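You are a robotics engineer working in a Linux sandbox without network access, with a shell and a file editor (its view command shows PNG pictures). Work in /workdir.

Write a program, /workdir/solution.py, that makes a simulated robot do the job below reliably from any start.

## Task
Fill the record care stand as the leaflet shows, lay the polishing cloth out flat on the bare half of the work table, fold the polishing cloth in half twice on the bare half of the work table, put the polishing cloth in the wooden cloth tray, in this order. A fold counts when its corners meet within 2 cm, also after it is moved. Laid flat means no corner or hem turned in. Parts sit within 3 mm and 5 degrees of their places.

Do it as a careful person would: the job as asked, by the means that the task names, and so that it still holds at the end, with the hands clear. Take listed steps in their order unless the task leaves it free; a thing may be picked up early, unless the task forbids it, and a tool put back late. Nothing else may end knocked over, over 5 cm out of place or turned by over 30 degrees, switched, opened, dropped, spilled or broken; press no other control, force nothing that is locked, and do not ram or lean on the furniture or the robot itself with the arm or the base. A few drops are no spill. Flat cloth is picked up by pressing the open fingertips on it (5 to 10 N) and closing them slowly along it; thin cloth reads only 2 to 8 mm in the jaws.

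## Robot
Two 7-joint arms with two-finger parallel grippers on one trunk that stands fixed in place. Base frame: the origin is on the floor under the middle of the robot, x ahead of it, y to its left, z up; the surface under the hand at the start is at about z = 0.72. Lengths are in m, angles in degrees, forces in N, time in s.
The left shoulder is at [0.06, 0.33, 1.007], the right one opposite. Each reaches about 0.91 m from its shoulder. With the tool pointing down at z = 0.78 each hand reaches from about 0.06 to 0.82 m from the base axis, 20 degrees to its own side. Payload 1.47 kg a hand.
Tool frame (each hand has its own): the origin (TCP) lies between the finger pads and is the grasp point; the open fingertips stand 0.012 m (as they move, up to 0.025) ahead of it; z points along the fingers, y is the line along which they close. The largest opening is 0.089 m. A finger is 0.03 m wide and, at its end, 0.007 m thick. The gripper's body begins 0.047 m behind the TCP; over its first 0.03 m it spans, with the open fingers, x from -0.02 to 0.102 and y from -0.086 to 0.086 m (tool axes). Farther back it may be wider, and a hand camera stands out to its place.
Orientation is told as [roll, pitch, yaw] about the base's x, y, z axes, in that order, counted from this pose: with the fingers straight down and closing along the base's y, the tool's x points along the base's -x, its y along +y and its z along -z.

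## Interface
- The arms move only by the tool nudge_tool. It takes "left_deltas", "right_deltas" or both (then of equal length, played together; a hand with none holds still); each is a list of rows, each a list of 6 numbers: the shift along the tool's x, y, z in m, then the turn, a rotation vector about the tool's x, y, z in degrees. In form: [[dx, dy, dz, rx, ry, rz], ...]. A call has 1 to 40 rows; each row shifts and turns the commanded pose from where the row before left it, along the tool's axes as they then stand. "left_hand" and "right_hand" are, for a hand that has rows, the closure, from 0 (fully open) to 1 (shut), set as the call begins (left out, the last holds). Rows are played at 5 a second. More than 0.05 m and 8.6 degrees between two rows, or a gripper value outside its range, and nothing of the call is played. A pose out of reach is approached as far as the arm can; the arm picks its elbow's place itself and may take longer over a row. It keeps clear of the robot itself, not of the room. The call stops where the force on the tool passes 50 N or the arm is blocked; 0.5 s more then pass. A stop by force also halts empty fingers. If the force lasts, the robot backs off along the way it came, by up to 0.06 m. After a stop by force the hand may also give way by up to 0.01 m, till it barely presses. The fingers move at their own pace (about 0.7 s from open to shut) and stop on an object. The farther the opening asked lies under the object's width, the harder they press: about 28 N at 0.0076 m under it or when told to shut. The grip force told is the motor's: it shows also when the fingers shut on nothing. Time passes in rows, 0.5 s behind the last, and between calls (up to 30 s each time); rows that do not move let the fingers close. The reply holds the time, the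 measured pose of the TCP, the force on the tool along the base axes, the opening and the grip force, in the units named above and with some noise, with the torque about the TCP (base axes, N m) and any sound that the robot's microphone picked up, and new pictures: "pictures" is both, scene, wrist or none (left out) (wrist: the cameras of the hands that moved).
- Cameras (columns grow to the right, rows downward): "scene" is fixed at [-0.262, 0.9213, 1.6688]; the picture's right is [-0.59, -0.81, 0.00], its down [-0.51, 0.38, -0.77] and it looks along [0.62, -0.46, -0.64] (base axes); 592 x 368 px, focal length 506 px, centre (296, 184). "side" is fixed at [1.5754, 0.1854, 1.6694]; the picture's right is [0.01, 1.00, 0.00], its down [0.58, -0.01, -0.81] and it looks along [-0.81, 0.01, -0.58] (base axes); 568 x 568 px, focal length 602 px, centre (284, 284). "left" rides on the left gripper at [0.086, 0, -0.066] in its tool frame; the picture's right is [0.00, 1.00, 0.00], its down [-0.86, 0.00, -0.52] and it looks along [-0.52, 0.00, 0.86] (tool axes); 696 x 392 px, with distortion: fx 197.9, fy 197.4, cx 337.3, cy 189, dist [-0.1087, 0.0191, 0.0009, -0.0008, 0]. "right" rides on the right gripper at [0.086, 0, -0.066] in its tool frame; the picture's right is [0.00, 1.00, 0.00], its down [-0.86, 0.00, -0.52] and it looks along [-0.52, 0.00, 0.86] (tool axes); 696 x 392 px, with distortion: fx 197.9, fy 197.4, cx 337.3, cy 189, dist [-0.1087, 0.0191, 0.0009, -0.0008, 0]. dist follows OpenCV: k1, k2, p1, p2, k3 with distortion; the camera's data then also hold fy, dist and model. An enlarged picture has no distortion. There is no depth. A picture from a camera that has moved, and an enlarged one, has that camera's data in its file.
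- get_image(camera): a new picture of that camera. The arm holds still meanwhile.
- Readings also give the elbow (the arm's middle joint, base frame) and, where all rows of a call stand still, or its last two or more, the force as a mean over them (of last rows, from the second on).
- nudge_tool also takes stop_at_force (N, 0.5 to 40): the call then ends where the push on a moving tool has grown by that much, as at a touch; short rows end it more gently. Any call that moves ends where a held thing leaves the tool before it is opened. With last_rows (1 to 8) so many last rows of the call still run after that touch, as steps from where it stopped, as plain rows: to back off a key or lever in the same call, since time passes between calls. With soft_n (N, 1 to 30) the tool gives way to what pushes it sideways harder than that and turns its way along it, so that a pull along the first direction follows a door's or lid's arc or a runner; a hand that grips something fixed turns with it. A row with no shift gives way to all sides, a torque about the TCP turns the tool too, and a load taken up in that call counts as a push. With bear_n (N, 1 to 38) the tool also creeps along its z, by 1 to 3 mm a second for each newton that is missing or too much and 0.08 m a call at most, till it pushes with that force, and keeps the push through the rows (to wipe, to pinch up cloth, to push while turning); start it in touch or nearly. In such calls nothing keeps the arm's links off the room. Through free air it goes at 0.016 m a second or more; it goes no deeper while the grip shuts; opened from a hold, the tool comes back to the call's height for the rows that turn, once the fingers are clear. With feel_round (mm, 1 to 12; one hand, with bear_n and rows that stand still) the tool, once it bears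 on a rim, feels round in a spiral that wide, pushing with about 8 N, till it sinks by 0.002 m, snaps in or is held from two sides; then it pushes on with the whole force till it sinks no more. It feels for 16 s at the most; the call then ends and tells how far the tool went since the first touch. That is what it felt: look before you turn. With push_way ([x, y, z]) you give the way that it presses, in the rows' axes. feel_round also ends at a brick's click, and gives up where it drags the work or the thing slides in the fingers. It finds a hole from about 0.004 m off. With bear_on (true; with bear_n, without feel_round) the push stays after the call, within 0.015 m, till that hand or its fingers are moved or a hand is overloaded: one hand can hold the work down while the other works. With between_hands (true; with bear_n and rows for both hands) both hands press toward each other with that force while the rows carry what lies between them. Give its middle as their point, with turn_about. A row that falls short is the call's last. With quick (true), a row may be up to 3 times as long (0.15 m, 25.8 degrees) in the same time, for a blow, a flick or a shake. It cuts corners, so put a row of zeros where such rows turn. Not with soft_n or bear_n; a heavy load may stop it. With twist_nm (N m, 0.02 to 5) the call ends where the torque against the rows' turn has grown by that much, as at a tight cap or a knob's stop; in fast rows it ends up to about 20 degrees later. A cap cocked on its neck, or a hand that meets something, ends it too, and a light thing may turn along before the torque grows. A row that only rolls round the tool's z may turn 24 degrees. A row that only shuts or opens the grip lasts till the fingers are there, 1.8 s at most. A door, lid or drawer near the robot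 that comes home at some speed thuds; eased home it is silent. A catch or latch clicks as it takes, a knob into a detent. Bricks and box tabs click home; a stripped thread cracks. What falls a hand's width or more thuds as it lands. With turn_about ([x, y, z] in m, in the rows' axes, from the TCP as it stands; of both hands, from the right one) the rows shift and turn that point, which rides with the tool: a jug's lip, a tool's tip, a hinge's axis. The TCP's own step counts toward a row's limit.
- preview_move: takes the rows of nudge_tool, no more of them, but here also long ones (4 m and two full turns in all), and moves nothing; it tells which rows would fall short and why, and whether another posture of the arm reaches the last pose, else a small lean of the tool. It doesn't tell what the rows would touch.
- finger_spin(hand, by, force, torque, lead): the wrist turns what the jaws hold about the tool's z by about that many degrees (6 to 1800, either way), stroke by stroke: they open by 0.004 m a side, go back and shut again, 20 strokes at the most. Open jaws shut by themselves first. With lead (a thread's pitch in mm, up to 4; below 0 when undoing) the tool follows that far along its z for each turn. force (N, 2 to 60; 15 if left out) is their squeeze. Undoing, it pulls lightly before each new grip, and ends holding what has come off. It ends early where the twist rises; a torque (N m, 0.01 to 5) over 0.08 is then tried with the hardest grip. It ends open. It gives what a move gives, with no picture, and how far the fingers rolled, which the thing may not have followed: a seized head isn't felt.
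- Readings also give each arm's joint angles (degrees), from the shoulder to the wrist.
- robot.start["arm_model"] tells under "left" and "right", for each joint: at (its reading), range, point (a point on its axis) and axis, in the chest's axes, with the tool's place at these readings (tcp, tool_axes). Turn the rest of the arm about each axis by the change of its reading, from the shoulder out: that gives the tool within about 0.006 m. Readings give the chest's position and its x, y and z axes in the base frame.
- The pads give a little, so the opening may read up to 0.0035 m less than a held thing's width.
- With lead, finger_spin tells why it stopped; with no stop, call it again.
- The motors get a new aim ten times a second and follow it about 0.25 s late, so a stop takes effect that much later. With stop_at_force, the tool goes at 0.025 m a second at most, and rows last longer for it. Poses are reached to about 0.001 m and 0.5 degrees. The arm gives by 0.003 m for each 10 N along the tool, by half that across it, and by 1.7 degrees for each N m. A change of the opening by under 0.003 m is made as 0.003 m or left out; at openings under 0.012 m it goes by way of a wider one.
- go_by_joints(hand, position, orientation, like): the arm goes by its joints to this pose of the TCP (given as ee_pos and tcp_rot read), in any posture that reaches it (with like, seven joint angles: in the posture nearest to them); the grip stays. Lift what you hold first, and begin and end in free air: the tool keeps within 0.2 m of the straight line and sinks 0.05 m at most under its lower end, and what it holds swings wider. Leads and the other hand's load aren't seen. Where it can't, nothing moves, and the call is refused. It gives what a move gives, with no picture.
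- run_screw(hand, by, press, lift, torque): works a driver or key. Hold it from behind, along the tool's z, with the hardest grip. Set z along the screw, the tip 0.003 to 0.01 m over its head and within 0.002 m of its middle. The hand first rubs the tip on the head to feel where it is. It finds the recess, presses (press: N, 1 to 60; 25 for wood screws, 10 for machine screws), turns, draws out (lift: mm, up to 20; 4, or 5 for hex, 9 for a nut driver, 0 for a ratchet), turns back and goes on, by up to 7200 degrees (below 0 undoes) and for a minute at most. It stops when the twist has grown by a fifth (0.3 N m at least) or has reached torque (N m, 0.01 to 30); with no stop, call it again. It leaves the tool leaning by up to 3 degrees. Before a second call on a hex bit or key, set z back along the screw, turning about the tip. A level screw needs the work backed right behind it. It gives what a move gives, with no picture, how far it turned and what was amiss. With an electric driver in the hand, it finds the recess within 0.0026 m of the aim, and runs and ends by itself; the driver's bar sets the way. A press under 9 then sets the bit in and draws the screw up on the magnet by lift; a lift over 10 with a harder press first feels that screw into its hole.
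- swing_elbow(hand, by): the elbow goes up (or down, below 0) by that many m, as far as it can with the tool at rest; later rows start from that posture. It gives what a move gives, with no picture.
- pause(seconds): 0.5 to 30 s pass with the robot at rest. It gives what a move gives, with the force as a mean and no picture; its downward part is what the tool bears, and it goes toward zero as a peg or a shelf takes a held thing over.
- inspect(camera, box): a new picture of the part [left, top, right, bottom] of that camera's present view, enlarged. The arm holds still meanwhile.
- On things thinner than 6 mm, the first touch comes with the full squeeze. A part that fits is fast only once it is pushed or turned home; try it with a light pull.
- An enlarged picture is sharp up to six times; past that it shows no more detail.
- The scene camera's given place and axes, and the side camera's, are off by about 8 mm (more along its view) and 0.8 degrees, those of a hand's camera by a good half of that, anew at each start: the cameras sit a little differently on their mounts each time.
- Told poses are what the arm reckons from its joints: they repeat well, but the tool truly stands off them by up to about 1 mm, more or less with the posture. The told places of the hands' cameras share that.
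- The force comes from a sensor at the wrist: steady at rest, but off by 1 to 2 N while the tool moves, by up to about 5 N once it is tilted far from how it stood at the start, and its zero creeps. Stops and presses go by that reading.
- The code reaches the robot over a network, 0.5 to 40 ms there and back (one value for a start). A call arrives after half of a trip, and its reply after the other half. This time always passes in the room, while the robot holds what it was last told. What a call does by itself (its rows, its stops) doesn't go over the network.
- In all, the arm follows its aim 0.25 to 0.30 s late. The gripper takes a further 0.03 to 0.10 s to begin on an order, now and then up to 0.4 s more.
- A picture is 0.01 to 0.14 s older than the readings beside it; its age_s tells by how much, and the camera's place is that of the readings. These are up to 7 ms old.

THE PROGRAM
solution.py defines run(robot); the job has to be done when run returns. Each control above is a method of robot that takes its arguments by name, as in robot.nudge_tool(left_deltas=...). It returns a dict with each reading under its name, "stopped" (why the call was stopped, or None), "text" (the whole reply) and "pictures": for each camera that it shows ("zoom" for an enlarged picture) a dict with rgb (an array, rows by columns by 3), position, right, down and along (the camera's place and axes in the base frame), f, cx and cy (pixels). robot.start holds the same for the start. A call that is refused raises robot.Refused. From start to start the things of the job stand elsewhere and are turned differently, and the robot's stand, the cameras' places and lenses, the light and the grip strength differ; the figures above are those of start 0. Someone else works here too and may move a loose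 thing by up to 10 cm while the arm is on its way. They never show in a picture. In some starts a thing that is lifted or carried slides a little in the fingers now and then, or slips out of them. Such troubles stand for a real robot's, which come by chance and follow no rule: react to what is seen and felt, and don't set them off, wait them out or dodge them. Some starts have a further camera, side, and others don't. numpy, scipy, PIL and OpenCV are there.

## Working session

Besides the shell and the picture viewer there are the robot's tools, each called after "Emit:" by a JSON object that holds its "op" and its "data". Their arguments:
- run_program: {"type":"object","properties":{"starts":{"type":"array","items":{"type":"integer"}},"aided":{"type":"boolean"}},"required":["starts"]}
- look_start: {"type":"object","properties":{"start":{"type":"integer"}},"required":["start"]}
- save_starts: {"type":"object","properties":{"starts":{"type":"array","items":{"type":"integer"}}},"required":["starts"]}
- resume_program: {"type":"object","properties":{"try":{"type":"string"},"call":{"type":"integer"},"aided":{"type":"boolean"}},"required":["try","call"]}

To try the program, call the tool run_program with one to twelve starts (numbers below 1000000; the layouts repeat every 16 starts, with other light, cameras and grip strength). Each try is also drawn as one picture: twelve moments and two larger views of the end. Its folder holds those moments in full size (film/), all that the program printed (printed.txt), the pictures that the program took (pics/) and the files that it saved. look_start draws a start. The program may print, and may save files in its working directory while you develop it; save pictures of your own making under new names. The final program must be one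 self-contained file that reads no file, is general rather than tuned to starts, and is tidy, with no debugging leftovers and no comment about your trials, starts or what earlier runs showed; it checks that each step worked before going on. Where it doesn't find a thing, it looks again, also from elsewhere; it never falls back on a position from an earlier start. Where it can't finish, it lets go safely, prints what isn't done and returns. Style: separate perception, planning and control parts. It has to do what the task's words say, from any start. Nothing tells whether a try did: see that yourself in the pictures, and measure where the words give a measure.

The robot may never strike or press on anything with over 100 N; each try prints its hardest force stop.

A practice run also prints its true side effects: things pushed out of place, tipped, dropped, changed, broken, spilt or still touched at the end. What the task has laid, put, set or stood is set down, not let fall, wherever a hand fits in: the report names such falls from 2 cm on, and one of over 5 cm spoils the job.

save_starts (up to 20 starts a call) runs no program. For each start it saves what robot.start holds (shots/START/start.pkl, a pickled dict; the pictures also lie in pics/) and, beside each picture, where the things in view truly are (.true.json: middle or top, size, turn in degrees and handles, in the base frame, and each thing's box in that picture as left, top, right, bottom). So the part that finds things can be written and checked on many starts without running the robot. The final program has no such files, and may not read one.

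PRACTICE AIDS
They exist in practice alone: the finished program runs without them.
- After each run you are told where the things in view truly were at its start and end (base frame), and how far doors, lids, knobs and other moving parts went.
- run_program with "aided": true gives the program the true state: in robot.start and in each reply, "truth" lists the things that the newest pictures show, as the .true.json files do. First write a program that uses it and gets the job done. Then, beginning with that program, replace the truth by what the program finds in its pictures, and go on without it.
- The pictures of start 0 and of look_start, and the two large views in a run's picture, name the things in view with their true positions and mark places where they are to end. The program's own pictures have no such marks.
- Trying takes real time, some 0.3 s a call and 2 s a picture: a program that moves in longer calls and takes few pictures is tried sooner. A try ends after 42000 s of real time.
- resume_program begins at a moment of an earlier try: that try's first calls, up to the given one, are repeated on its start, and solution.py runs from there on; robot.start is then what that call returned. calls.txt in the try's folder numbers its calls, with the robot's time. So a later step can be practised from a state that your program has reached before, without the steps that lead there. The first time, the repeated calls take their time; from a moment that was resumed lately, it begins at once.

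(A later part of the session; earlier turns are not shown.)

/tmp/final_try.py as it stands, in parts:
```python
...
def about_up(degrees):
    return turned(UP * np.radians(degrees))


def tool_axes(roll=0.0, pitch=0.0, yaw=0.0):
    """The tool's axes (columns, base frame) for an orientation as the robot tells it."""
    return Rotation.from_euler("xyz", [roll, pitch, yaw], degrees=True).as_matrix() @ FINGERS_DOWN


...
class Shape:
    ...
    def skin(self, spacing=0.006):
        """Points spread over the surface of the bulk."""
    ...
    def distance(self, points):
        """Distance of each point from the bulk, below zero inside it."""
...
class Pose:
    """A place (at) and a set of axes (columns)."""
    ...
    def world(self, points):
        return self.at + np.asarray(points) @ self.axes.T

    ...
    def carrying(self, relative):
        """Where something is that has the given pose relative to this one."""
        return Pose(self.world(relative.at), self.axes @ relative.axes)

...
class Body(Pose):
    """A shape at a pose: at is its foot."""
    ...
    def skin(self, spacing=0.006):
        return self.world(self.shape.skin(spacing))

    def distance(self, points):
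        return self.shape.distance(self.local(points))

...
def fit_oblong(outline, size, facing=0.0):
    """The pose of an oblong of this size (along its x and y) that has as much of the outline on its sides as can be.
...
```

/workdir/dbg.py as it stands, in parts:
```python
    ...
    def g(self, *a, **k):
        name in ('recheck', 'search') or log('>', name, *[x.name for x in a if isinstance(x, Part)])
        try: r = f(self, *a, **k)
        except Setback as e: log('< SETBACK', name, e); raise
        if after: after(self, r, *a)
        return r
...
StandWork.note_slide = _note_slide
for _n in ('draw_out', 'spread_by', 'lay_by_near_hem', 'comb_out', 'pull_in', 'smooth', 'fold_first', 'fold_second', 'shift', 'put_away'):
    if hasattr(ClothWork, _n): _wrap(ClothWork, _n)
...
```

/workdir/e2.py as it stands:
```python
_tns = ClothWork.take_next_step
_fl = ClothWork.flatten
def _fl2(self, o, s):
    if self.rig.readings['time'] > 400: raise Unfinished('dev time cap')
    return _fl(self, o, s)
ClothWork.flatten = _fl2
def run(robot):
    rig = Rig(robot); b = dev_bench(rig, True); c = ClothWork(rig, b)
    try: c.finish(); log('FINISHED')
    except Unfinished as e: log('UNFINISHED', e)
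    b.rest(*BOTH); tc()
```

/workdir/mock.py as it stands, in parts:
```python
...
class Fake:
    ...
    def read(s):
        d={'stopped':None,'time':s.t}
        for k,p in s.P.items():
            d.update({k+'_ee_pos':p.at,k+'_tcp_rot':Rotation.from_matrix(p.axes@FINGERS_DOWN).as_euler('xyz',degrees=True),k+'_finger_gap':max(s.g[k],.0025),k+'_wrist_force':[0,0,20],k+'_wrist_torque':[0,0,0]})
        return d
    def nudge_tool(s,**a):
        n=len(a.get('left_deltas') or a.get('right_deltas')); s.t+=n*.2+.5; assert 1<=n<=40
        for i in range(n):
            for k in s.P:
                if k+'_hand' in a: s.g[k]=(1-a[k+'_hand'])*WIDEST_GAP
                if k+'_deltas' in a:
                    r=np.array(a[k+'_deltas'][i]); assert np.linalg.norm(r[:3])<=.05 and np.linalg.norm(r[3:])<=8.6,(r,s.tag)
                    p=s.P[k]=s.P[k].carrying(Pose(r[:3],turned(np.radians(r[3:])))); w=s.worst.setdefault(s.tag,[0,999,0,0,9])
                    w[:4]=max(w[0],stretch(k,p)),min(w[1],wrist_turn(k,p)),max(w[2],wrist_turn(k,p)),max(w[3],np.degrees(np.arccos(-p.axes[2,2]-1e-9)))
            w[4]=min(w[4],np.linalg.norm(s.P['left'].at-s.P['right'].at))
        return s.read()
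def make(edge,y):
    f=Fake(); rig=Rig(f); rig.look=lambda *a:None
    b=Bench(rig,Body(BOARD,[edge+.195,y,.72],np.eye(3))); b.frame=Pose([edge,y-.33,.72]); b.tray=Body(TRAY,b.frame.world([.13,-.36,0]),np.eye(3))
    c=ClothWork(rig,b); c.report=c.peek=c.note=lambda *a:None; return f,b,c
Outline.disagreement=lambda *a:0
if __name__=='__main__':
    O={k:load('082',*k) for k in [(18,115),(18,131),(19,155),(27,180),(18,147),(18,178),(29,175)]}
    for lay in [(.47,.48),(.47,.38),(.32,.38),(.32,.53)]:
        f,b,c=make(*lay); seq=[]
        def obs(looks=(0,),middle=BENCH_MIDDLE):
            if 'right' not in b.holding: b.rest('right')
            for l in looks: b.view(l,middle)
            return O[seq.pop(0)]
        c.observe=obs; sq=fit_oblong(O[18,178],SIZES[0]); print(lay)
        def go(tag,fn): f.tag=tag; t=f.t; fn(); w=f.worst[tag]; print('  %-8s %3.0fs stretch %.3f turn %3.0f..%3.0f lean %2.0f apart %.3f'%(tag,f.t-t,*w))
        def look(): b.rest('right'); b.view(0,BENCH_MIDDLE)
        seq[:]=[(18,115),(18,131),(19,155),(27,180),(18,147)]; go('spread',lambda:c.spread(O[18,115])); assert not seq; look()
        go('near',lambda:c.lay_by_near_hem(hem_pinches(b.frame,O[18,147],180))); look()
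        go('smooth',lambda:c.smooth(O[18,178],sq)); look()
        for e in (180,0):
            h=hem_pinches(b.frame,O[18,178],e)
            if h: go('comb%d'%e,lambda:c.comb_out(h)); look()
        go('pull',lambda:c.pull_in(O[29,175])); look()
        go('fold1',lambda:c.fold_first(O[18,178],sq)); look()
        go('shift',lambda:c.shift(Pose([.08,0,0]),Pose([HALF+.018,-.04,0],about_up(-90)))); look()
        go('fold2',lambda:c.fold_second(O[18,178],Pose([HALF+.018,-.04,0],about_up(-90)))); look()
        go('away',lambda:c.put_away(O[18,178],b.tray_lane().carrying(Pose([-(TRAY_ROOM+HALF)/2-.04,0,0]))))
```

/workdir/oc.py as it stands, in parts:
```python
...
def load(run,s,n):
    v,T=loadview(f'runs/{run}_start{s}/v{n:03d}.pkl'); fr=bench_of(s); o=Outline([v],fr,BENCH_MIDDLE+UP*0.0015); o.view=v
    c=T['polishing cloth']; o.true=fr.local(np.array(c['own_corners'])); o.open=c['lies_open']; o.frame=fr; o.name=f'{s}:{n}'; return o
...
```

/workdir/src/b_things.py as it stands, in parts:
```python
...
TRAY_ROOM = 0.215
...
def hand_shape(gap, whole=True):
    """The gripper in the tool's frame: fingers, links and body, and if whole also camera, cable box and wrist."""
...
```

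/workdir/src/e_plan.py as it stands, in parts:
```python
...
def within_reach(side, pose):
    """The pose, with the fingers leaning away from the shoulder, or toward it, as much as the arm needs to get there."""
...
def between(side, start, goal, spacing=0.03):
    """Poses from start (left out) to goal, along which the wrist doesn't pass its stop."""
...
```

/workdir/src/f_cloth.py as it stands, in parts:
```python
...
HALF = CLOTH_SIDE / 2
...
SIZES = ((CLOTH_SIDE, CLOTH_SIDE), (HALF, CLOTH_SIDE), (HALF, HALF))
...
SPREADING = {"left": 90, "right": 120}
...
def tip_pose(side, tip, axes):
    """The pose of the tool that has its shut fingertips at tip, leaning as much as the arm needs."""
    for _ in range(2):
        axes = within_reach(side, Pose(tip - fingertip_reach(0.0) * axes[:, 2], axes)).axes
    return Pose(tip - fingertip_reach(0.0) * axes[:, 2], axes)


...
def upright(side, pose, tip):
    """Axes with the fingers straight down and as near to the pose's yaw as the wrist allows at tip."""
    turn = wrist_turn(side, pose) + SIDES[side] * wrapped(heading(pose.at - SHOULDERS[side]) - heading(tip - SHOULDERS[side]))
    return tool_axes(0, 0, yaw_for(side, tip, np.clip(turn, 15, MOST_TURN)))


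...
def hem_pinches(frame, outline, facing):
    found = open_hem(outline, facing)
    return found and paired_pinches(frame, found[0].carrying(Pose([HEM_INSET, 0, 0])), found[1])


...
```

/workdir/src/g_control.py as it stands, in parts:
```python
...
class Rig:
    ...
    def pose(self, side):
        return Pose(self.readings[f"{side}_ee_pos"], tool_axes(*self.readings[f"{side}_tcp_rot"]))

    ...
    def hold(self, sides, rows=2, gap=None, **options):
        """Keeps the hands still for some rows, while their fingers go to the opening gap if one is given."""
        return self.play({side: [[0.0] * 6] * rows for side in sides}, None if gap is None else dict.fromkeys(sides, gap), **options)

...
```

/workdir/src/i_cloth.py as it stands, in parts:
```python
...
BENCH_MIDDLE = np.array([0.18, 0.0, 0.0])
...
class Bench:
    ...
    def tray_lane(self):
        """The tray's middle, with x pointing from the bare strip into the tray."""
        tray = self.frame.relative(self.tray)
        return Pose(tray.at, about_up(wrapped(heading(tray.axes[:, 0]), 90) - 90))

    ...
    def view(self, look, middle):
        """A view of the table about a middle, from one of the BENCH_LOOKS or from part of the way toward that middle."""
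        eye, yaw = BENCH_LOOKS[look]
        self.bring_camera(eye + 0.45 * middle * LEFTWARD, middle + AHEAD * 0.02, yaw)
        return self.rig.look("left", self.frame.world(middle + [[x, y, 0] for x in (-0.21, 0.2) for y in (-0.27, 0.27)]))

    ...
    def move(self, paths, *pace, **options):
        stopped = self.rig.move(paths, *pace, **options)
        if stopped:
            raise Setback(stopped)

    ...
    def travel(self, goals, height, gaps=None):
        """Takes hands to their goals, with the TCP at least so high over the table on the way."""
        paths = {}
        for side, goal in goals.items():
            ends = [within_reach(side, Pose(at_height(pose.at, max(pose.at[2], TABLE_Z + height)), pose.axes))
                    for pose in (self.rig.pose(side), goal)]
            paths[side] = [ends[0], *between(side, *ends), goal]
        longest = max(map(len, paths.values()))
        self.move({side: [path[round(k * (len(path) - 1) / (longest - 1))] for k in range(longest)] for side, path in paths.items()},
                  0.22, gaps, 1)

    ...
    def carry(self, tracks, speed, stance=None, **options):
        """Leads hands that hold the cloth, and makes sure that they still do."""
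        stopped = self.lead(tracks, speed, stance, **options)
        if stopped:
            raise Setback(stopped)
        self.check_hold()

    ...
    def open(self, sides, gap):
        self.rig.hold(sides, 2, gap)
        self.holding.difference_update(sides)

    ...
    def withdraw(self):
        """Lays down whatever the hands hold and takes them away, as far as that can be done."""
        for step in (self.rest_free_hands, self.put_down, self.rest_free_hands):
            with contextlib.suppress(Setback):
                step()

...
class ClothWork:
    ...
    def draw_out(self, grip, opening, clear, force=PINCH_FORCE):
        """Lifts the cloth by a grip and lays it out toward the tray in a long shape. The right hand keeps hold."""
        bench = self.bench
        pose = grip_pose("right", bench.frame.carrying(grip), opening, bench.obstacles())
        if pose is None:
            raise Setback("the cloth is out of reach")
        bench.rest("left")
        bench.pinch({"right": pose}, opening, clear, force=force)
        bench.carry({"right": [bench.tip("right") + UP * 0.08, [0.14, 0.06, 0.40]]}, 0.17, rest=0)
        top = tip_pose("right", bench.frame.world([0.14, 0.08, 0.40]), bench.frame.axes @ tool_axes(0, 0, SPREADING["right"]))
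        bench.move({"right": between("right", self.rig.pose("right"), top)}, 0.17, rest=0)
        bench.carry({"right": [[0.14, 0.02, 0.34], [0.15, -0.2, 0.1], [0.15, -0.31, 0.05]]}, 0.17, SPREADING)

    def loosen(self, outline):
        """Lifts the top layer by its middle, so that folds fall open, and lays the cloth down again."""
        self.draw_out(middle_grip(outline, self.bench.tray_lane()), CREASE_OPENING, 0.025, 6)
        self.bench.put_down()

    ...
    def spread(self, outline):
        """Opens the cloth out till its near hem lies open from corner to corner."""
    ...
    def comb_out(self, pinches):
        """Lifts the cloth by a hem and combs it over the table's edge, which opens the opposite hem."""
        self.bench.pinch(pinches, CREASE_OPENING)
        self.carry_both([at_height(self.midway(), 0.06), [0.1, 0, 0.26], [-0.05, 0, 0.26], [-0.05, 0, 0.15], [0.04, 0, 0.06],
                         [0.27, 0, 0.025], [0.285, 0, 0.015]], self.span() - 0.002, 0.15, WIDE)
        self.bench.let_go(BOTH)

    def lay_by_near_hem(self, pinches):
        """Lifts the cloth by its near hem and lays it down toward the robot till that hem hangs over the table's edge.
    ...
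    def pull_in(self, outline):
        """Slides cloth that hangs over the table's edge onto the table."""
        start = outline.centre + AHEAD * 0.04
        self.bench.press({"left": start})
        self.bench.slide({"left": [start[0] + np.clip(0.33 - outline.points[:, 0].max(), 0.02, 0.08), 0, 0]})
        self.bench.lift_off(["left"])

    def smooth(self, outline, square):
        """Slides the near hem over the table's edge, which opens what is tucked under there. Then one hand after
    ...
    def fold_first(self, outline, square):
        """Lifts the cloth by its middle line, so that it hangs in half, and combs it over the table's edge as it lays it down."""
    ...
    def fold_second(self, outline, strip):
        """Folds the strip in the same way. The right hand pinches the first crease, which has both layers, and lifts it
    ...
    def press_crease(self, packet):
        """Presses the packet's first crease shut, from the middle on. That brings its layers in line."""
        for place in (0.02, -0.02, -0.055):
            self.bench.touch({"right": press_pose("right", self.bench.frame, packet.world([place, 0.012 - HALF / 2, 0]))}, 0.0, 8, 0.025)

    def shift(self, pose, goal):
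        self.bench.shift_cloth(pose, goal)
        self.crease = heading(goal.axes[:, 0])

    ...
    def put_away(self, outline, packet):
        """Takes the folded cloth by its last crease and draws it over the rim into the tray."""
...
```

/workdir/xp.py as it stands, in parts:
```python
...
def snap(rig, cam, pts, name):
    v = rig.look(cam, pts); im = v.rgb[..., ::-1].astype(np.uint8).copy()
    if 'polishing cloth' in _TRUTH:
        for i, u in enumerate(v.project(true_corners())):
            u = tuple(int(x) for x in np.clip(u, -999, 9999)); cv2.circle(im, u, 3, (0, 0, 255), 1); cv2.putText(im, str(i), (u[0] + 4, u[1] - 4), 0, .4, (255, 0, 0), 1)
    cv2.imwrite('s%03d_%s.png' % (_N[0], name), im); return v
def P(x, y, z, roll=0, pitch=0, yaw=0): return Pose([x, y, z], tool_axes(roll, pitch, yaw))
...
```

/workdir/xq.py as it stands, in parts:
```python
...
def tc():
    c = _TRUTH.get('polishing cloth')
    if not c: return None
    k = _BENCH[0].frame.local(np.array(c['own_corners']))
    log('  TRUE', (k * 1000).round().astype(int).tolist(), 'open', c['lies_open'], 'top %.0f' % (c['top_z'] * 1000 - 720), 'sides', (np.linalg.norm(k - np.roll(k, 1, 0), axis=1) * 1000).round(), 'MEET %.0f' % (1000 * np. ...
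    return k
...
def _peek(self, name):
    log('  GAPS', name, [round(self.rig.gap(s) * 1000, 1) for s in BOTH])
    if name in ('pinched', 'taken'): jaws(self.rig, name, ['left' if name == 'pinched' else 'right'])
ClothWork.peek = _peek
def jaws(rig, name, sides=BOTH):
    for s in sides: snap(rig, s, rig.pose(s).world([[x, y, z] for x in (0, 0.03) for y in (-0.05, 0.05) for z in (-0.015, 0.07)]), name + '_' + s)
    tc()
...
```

```bash
cd /workdir && python - <<'EOF'
t=open('xq.py').read()
t=t.replace("""    if name in ('pinched', 'taken'): jaws(self.rig, name, ['left' if name == 'pinched' else 'right'])
""","""    if name in ('pinched', 'taken'): jaws(self.rig, name, ['left' if name == 'pinched' else 'right'])
    if name in ('pinched', 'tent'): snap(self.rig, 'left', None, name + 'all'); name == 'tent' and tc()
""")
open('xq.py','w').write(t)
t=open('dbg.py').read().replace("('draw_out', 'spread_by',","('loosen', 'press_crease', 'draw_out', 'spread_by',"); open('dbg.py','w').write(t)
t=open('mock.py').read()
t=t[:t.index("if __name__")]+'''if __name__=='__main__':
    O={k:load('082',*k) for k in [(18,178),(29,175)]}; O.update({k:load('083',*k) for k in [(13,18),(13,34),(13,50),(3,56),(3,153),(18,104),(18,123)]})
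    for lay in [(.47,.48),(.47,.38),(.32,.38),(.32,.53)]:
        f,b,c=make(*lay); seq=[]
        def obs(looks=(0,),middle=BENCH_MIDDLE):
            for l in looks: b.view(l,middle)
            return O[seq.pop(0)]
        c.observe=obs; sq=fit_oblong(O[18,178],SIZES[0]); print(lay)
        def go(tag,fn):
            f.tag=tag; t=f.t
            try: fn()
            except Setback as e: print('  SETBACK',e); b.withdraw()
            w=f.worst[tag]; t=f.t-t; t0=f.t; f.tag=tag+'L'; b.view(0,BENCH_MIDDLE); w2=f.worst[f.tag]
            print('  %-8s %3.0fs stretch %.3f turn %3.0f..%3.0f lean %2.0f room %3.0f | look %2.0fs room %3.0f'%(tag,t,*w[:4],w[4]*1000,f.t-t0,w2[4]*1000))
        seq[:]=[(13,18),(13,34),(13,50),(18,104),(3,56)]; go('spread',lambda:c.spread(O[13,18])); print(seq)
        go('loosen',lambda:c.loosen(O[3,153]))
        go('near',lambda:c.lay_by_near_hem(hem_pinches(b.frame,O[3,56],180)))
        go('smooth',lambda:c.smooth(O[18,178],sq))
        for e in (180,0):
            h=hem_pinches(b.frame,O[18,178],e)
            if h: go('comb%d'%e,lambda:c.comb_out(h))
        go('pull',lambda:c.pull_in(O[29,175]))
        go('fold1',lambda:c.fold_first(O[18,178],sq))
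        go('shift',lambda:c.shift(Pose([.08,0,0]),Pose([HALF+.018,-.04,0],about_up(-90))))
        go('fold2',lambda:c.fold_second(O[18,178],Pose([HALF+.018,-.04,0],about_up(-90))))
        go('press',lambda:c.press_crease(Pose([.095,-.04,0])))
        go('away',lambda:c.put_away(O[18,178],b.tray_lane().carrying(Pose([-(TRAY_ROOM+HALF)/2-.04,0,0]))))
'''
t=t.replace("w[4]=min(w[4],np.linalg.norm(s.P['left'].at-s.P['right'].at))","w[4]=min(w[4],Body(hand_shape(s.g['right']),s.P['right'].at,s.P['right'].axes).distance(s.P['left'].world(hand_shape(s.g['left']).skin(.02))).min()) if np.linalg.norm(s.P['left'].at-s.P['right'].at)<.35 else w[4]")
t=t.replace("c.report=c.peek","b.bear=lambda sides,force:rig.hold(sides,2); c.report=c.peek")
open('mock.py','w').write(t)
EOF
ls runs/083_start13/s0[01]*; time python mock.py
```

```text
runs/083_start13/s018_state.png
(0.47, 0.48)
  spread   125s stretch 0.659 turn  18..290 lean 40 room  32 | look  7s room 105
[]
  loosen    36s stretch 0.620 turn  19..321 lean 40 room 9000 | look  7s room 9000
  near      42s stretch 0.631 turn  20..133 lean 32 room  33 | look  5s room  40
  smooth    27s stretch 0.629 turn  20..129 lean 24 room  40 | look  5s room  97
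  comb180   23s stretch 0.625 turn  20..134 lean 18 room  36 | look  5s room  47
  pull      12s stretch 0.593 turn  20..107 lean  3 room 9000 | look  4s room 9000
  fold1     26s stretch 0.628 turn  20..133 lean  3 room  38 | look  5s room  38
  shift     14s stretch 0.595 turn  20..200 lean  3 room 9000 | look  4s room 9000
  fold2     41s stretch 0.628 turn  20..315 lean  3 room  -1 | look  9s room 160
  press     15s stretch 0.570 turn  48..130 lean  0 room  40 | look  4s room  40
  away      20s stretch 0.588 turn  19..207 lean  4 room 9000 | look  6s room 9000
(0.47, 0.38)
  spread   126s stretch 0.636 turn  26..281 lean 26 room  29 | look  7s room  99
[]
  loosen    36s stretch 0.626 turn  27..311 lean 26 room 9000 | look  7s room 9000
  near      42s stretch 0.631 turn  28..123 lean 22 room  33 | look  5s room  40
  smooth    27s stretch 0.630 turn  28..120 lean 13 room  40 | look  5s room  96
  comb180   23s stretch 0.633 turn  28..125 lean  8 room  36 | look  5s room  40
  pull      12s stretch 0.626 turn  28..116 lean  3 room 9000 | look  4s room 9000
  fold1     26s stretch 0.627 turn  28..124 lean  3 room  38 | look  5s room  38
  shift     14s stretch 0.628 turn  29..210 lean  3 room 9000 | look  4s room 9000
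  fold2     42s stretch 0.630 turn  29..306 lean  3 room  -1 | look  9s room 160
  press     15s stretch 0.518 turn  48..121 lean  0 room  40 | look  4s room  40
  away      21s stretch 0.621 turn  27..198 lean  4 room 9000 | look  6s room 9000
(0.32, 0.38)
  spread   125s stretch 0.632 turn  34..289 lean 15 room  28 | look  7s room 114
[]
  loosen    36s stretch 0.632 turn  35..318 lean  6 room 9000 | look  7s room 9000
  near      42s stretch 0.600 turn  36..137 lean  3 room  33 | look  5s room  40
  smooth    26s stretch 0.544 turn  36..131 lean  3 room  40 | look  5s room  97
  comb180   23s stretch 0.528 turn  36..140 lean  3 room  36 | look  5s room  36
  comb0     24s stretch 0.535 turn  36..141 lean  3 room  27 | look  5s room  27
  pull      12s stretch 0.517 turn  36..123 lean  3 room 9000 | look  4s room 9000
  fold1     25s stretch 0.518 turn  36..139 lean  3 room  38 | look  5s room  38
  shift     14s stretch 0.520 turn  36..219 lean  3 room 9000 | look  4s room 9000
  fold2     42s stretch 0.521 turn  36..321 lean  3 room  -1 | look  9s room 160
  press     15s stretch 0.391 turn  48..132 lean  0 room  40 | look  3s room  40
  away      21s stretch 0.514 turn  35..204 lean  4 room 9000 | look  6s room 9000
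(0.32, 0.53)
  spread   124s stretch 0.636 turn  17..300 lean 28 room  28 | look  7s room 114
[]
  loosen    35s stretch 0.710 turn  18..300 lean 28 room 190 | look  7s room 9000
  near      42s stretch 0.632 turn  19..150 lean  8 room  33 | look  5s room  40
  smooth    27s stretch 0.612 turn  19..144 lean  3 room  40 | look  5s room  97
  comb180   23s stretch 0.604 turn  19..152 lean  3 room  36 | look  5s room  36
  comb0     24s stretch 0.613 turn  19..153 lean  3 room  27 | look  5s room  27
  pull      12s stretch 0.465 turn  19..107 lean  3 room 9000 | look  4s room 9000
  fold1     26s stretch 0.542 turn  19..151 lean  3 room  38 | look  5s room  38
  shift     14s stretch 0.468 turn  20..201 lean  3 room 9000 | look  4s room 9000
  fold2     41s stretch 0.548 turn  20..332 lean  3 room  -1 | look  9s room 160
  press     15s stretch 0.492 turn  48..145 lean  0 room  40 | look  4s room  40
  away      20s stretch 0.465 turn  18..220 lean  4 room 9000 | look  6s room 9000
real	0m12.518s
user	0m11.996s
sys	0m0.457s
```

```bash
cd /workdir && cat > ed.py <<'EOF'
F, I = 'src/f_cloth.py', 'src/i_cloth.py'
def sub(f, a, b, n=1):
    t = open(f).read(); assert t.count(a) >= 1, (f, a[:60]); assert n == 0 or t.count(a) == n, (f, a[:60], t.count(a)); open(f, 'w').write(t.replace(a, b))
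def between_marks(f, start, end, new):
    t = open(f).read(); i = t.index(start); j = t.index(end, i) if end else len(t); open(f, 'w').write(t[:i] + new + t[j:])
EOF
python - <<'EOF'
from ed import *
between_marks(I, '        top = tip_pose("right"', '        bench.carry({"right": [[0.14, 0.02', '''        top = bench.frame.carrying(Pose([0.14, 0.08, 0.40], tool_axes(0, 0, SPREADING["right"])))
        turning = between("right", Pose(top.at, upright("right", self.rig.pose("right"), top.at)), top)
        bench.move({"right": [tip_pose("right", pose.at, pose.axes) for pose in turning]}, 0.17, rest=0)
''')
sub(I, 'paths[side] = [ends[0], *between(side, *ends), goal]', 'paths[side] = [ends[0], *(within_reach(side, pose) for pose in between(side, *ends)), goal]')
EOF
python mock.py | grep -E "^\(|spread|loosen"; sed -i 's/> 400: raise/> 520: raise/' e2.py; python build.py xp.py xq.py e2.py
```

```text
(0.47, 0.48)
  spread   125s stretch 0.636 turn  18..290 lean 40 room  32 | look  7s room 105
  loosen    36s stretch 0.620 turn  19..321 lean 40 room 9000 | look  7s room 9000
(0.47, 0.38)
  spread   126s stretch 0.636 turn  26..281 lean 26 room  29 | look  7s room  99
  loosen    36s stretch 0.626 turn  27..311 lean 26 room 9000 | look  7s room 9000
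(0.32, 0.38)
  spread   125s stretch 0.632 turn  34..289 lean 15 room  28 | look  7s room 114
  loosen    36s stretch 0.632 turn  35..318 lean  6 room 9000 | look  7s room 9000
(0.32, 0.53)
  spread   124s stretch 0.636 turn  17..300 lean 28 room  28 | look  7s room 114
  loosen    35s stretch 0.630 turn  18..300 lean 28 room 177 | look  7s room 9000
2336 lines
```

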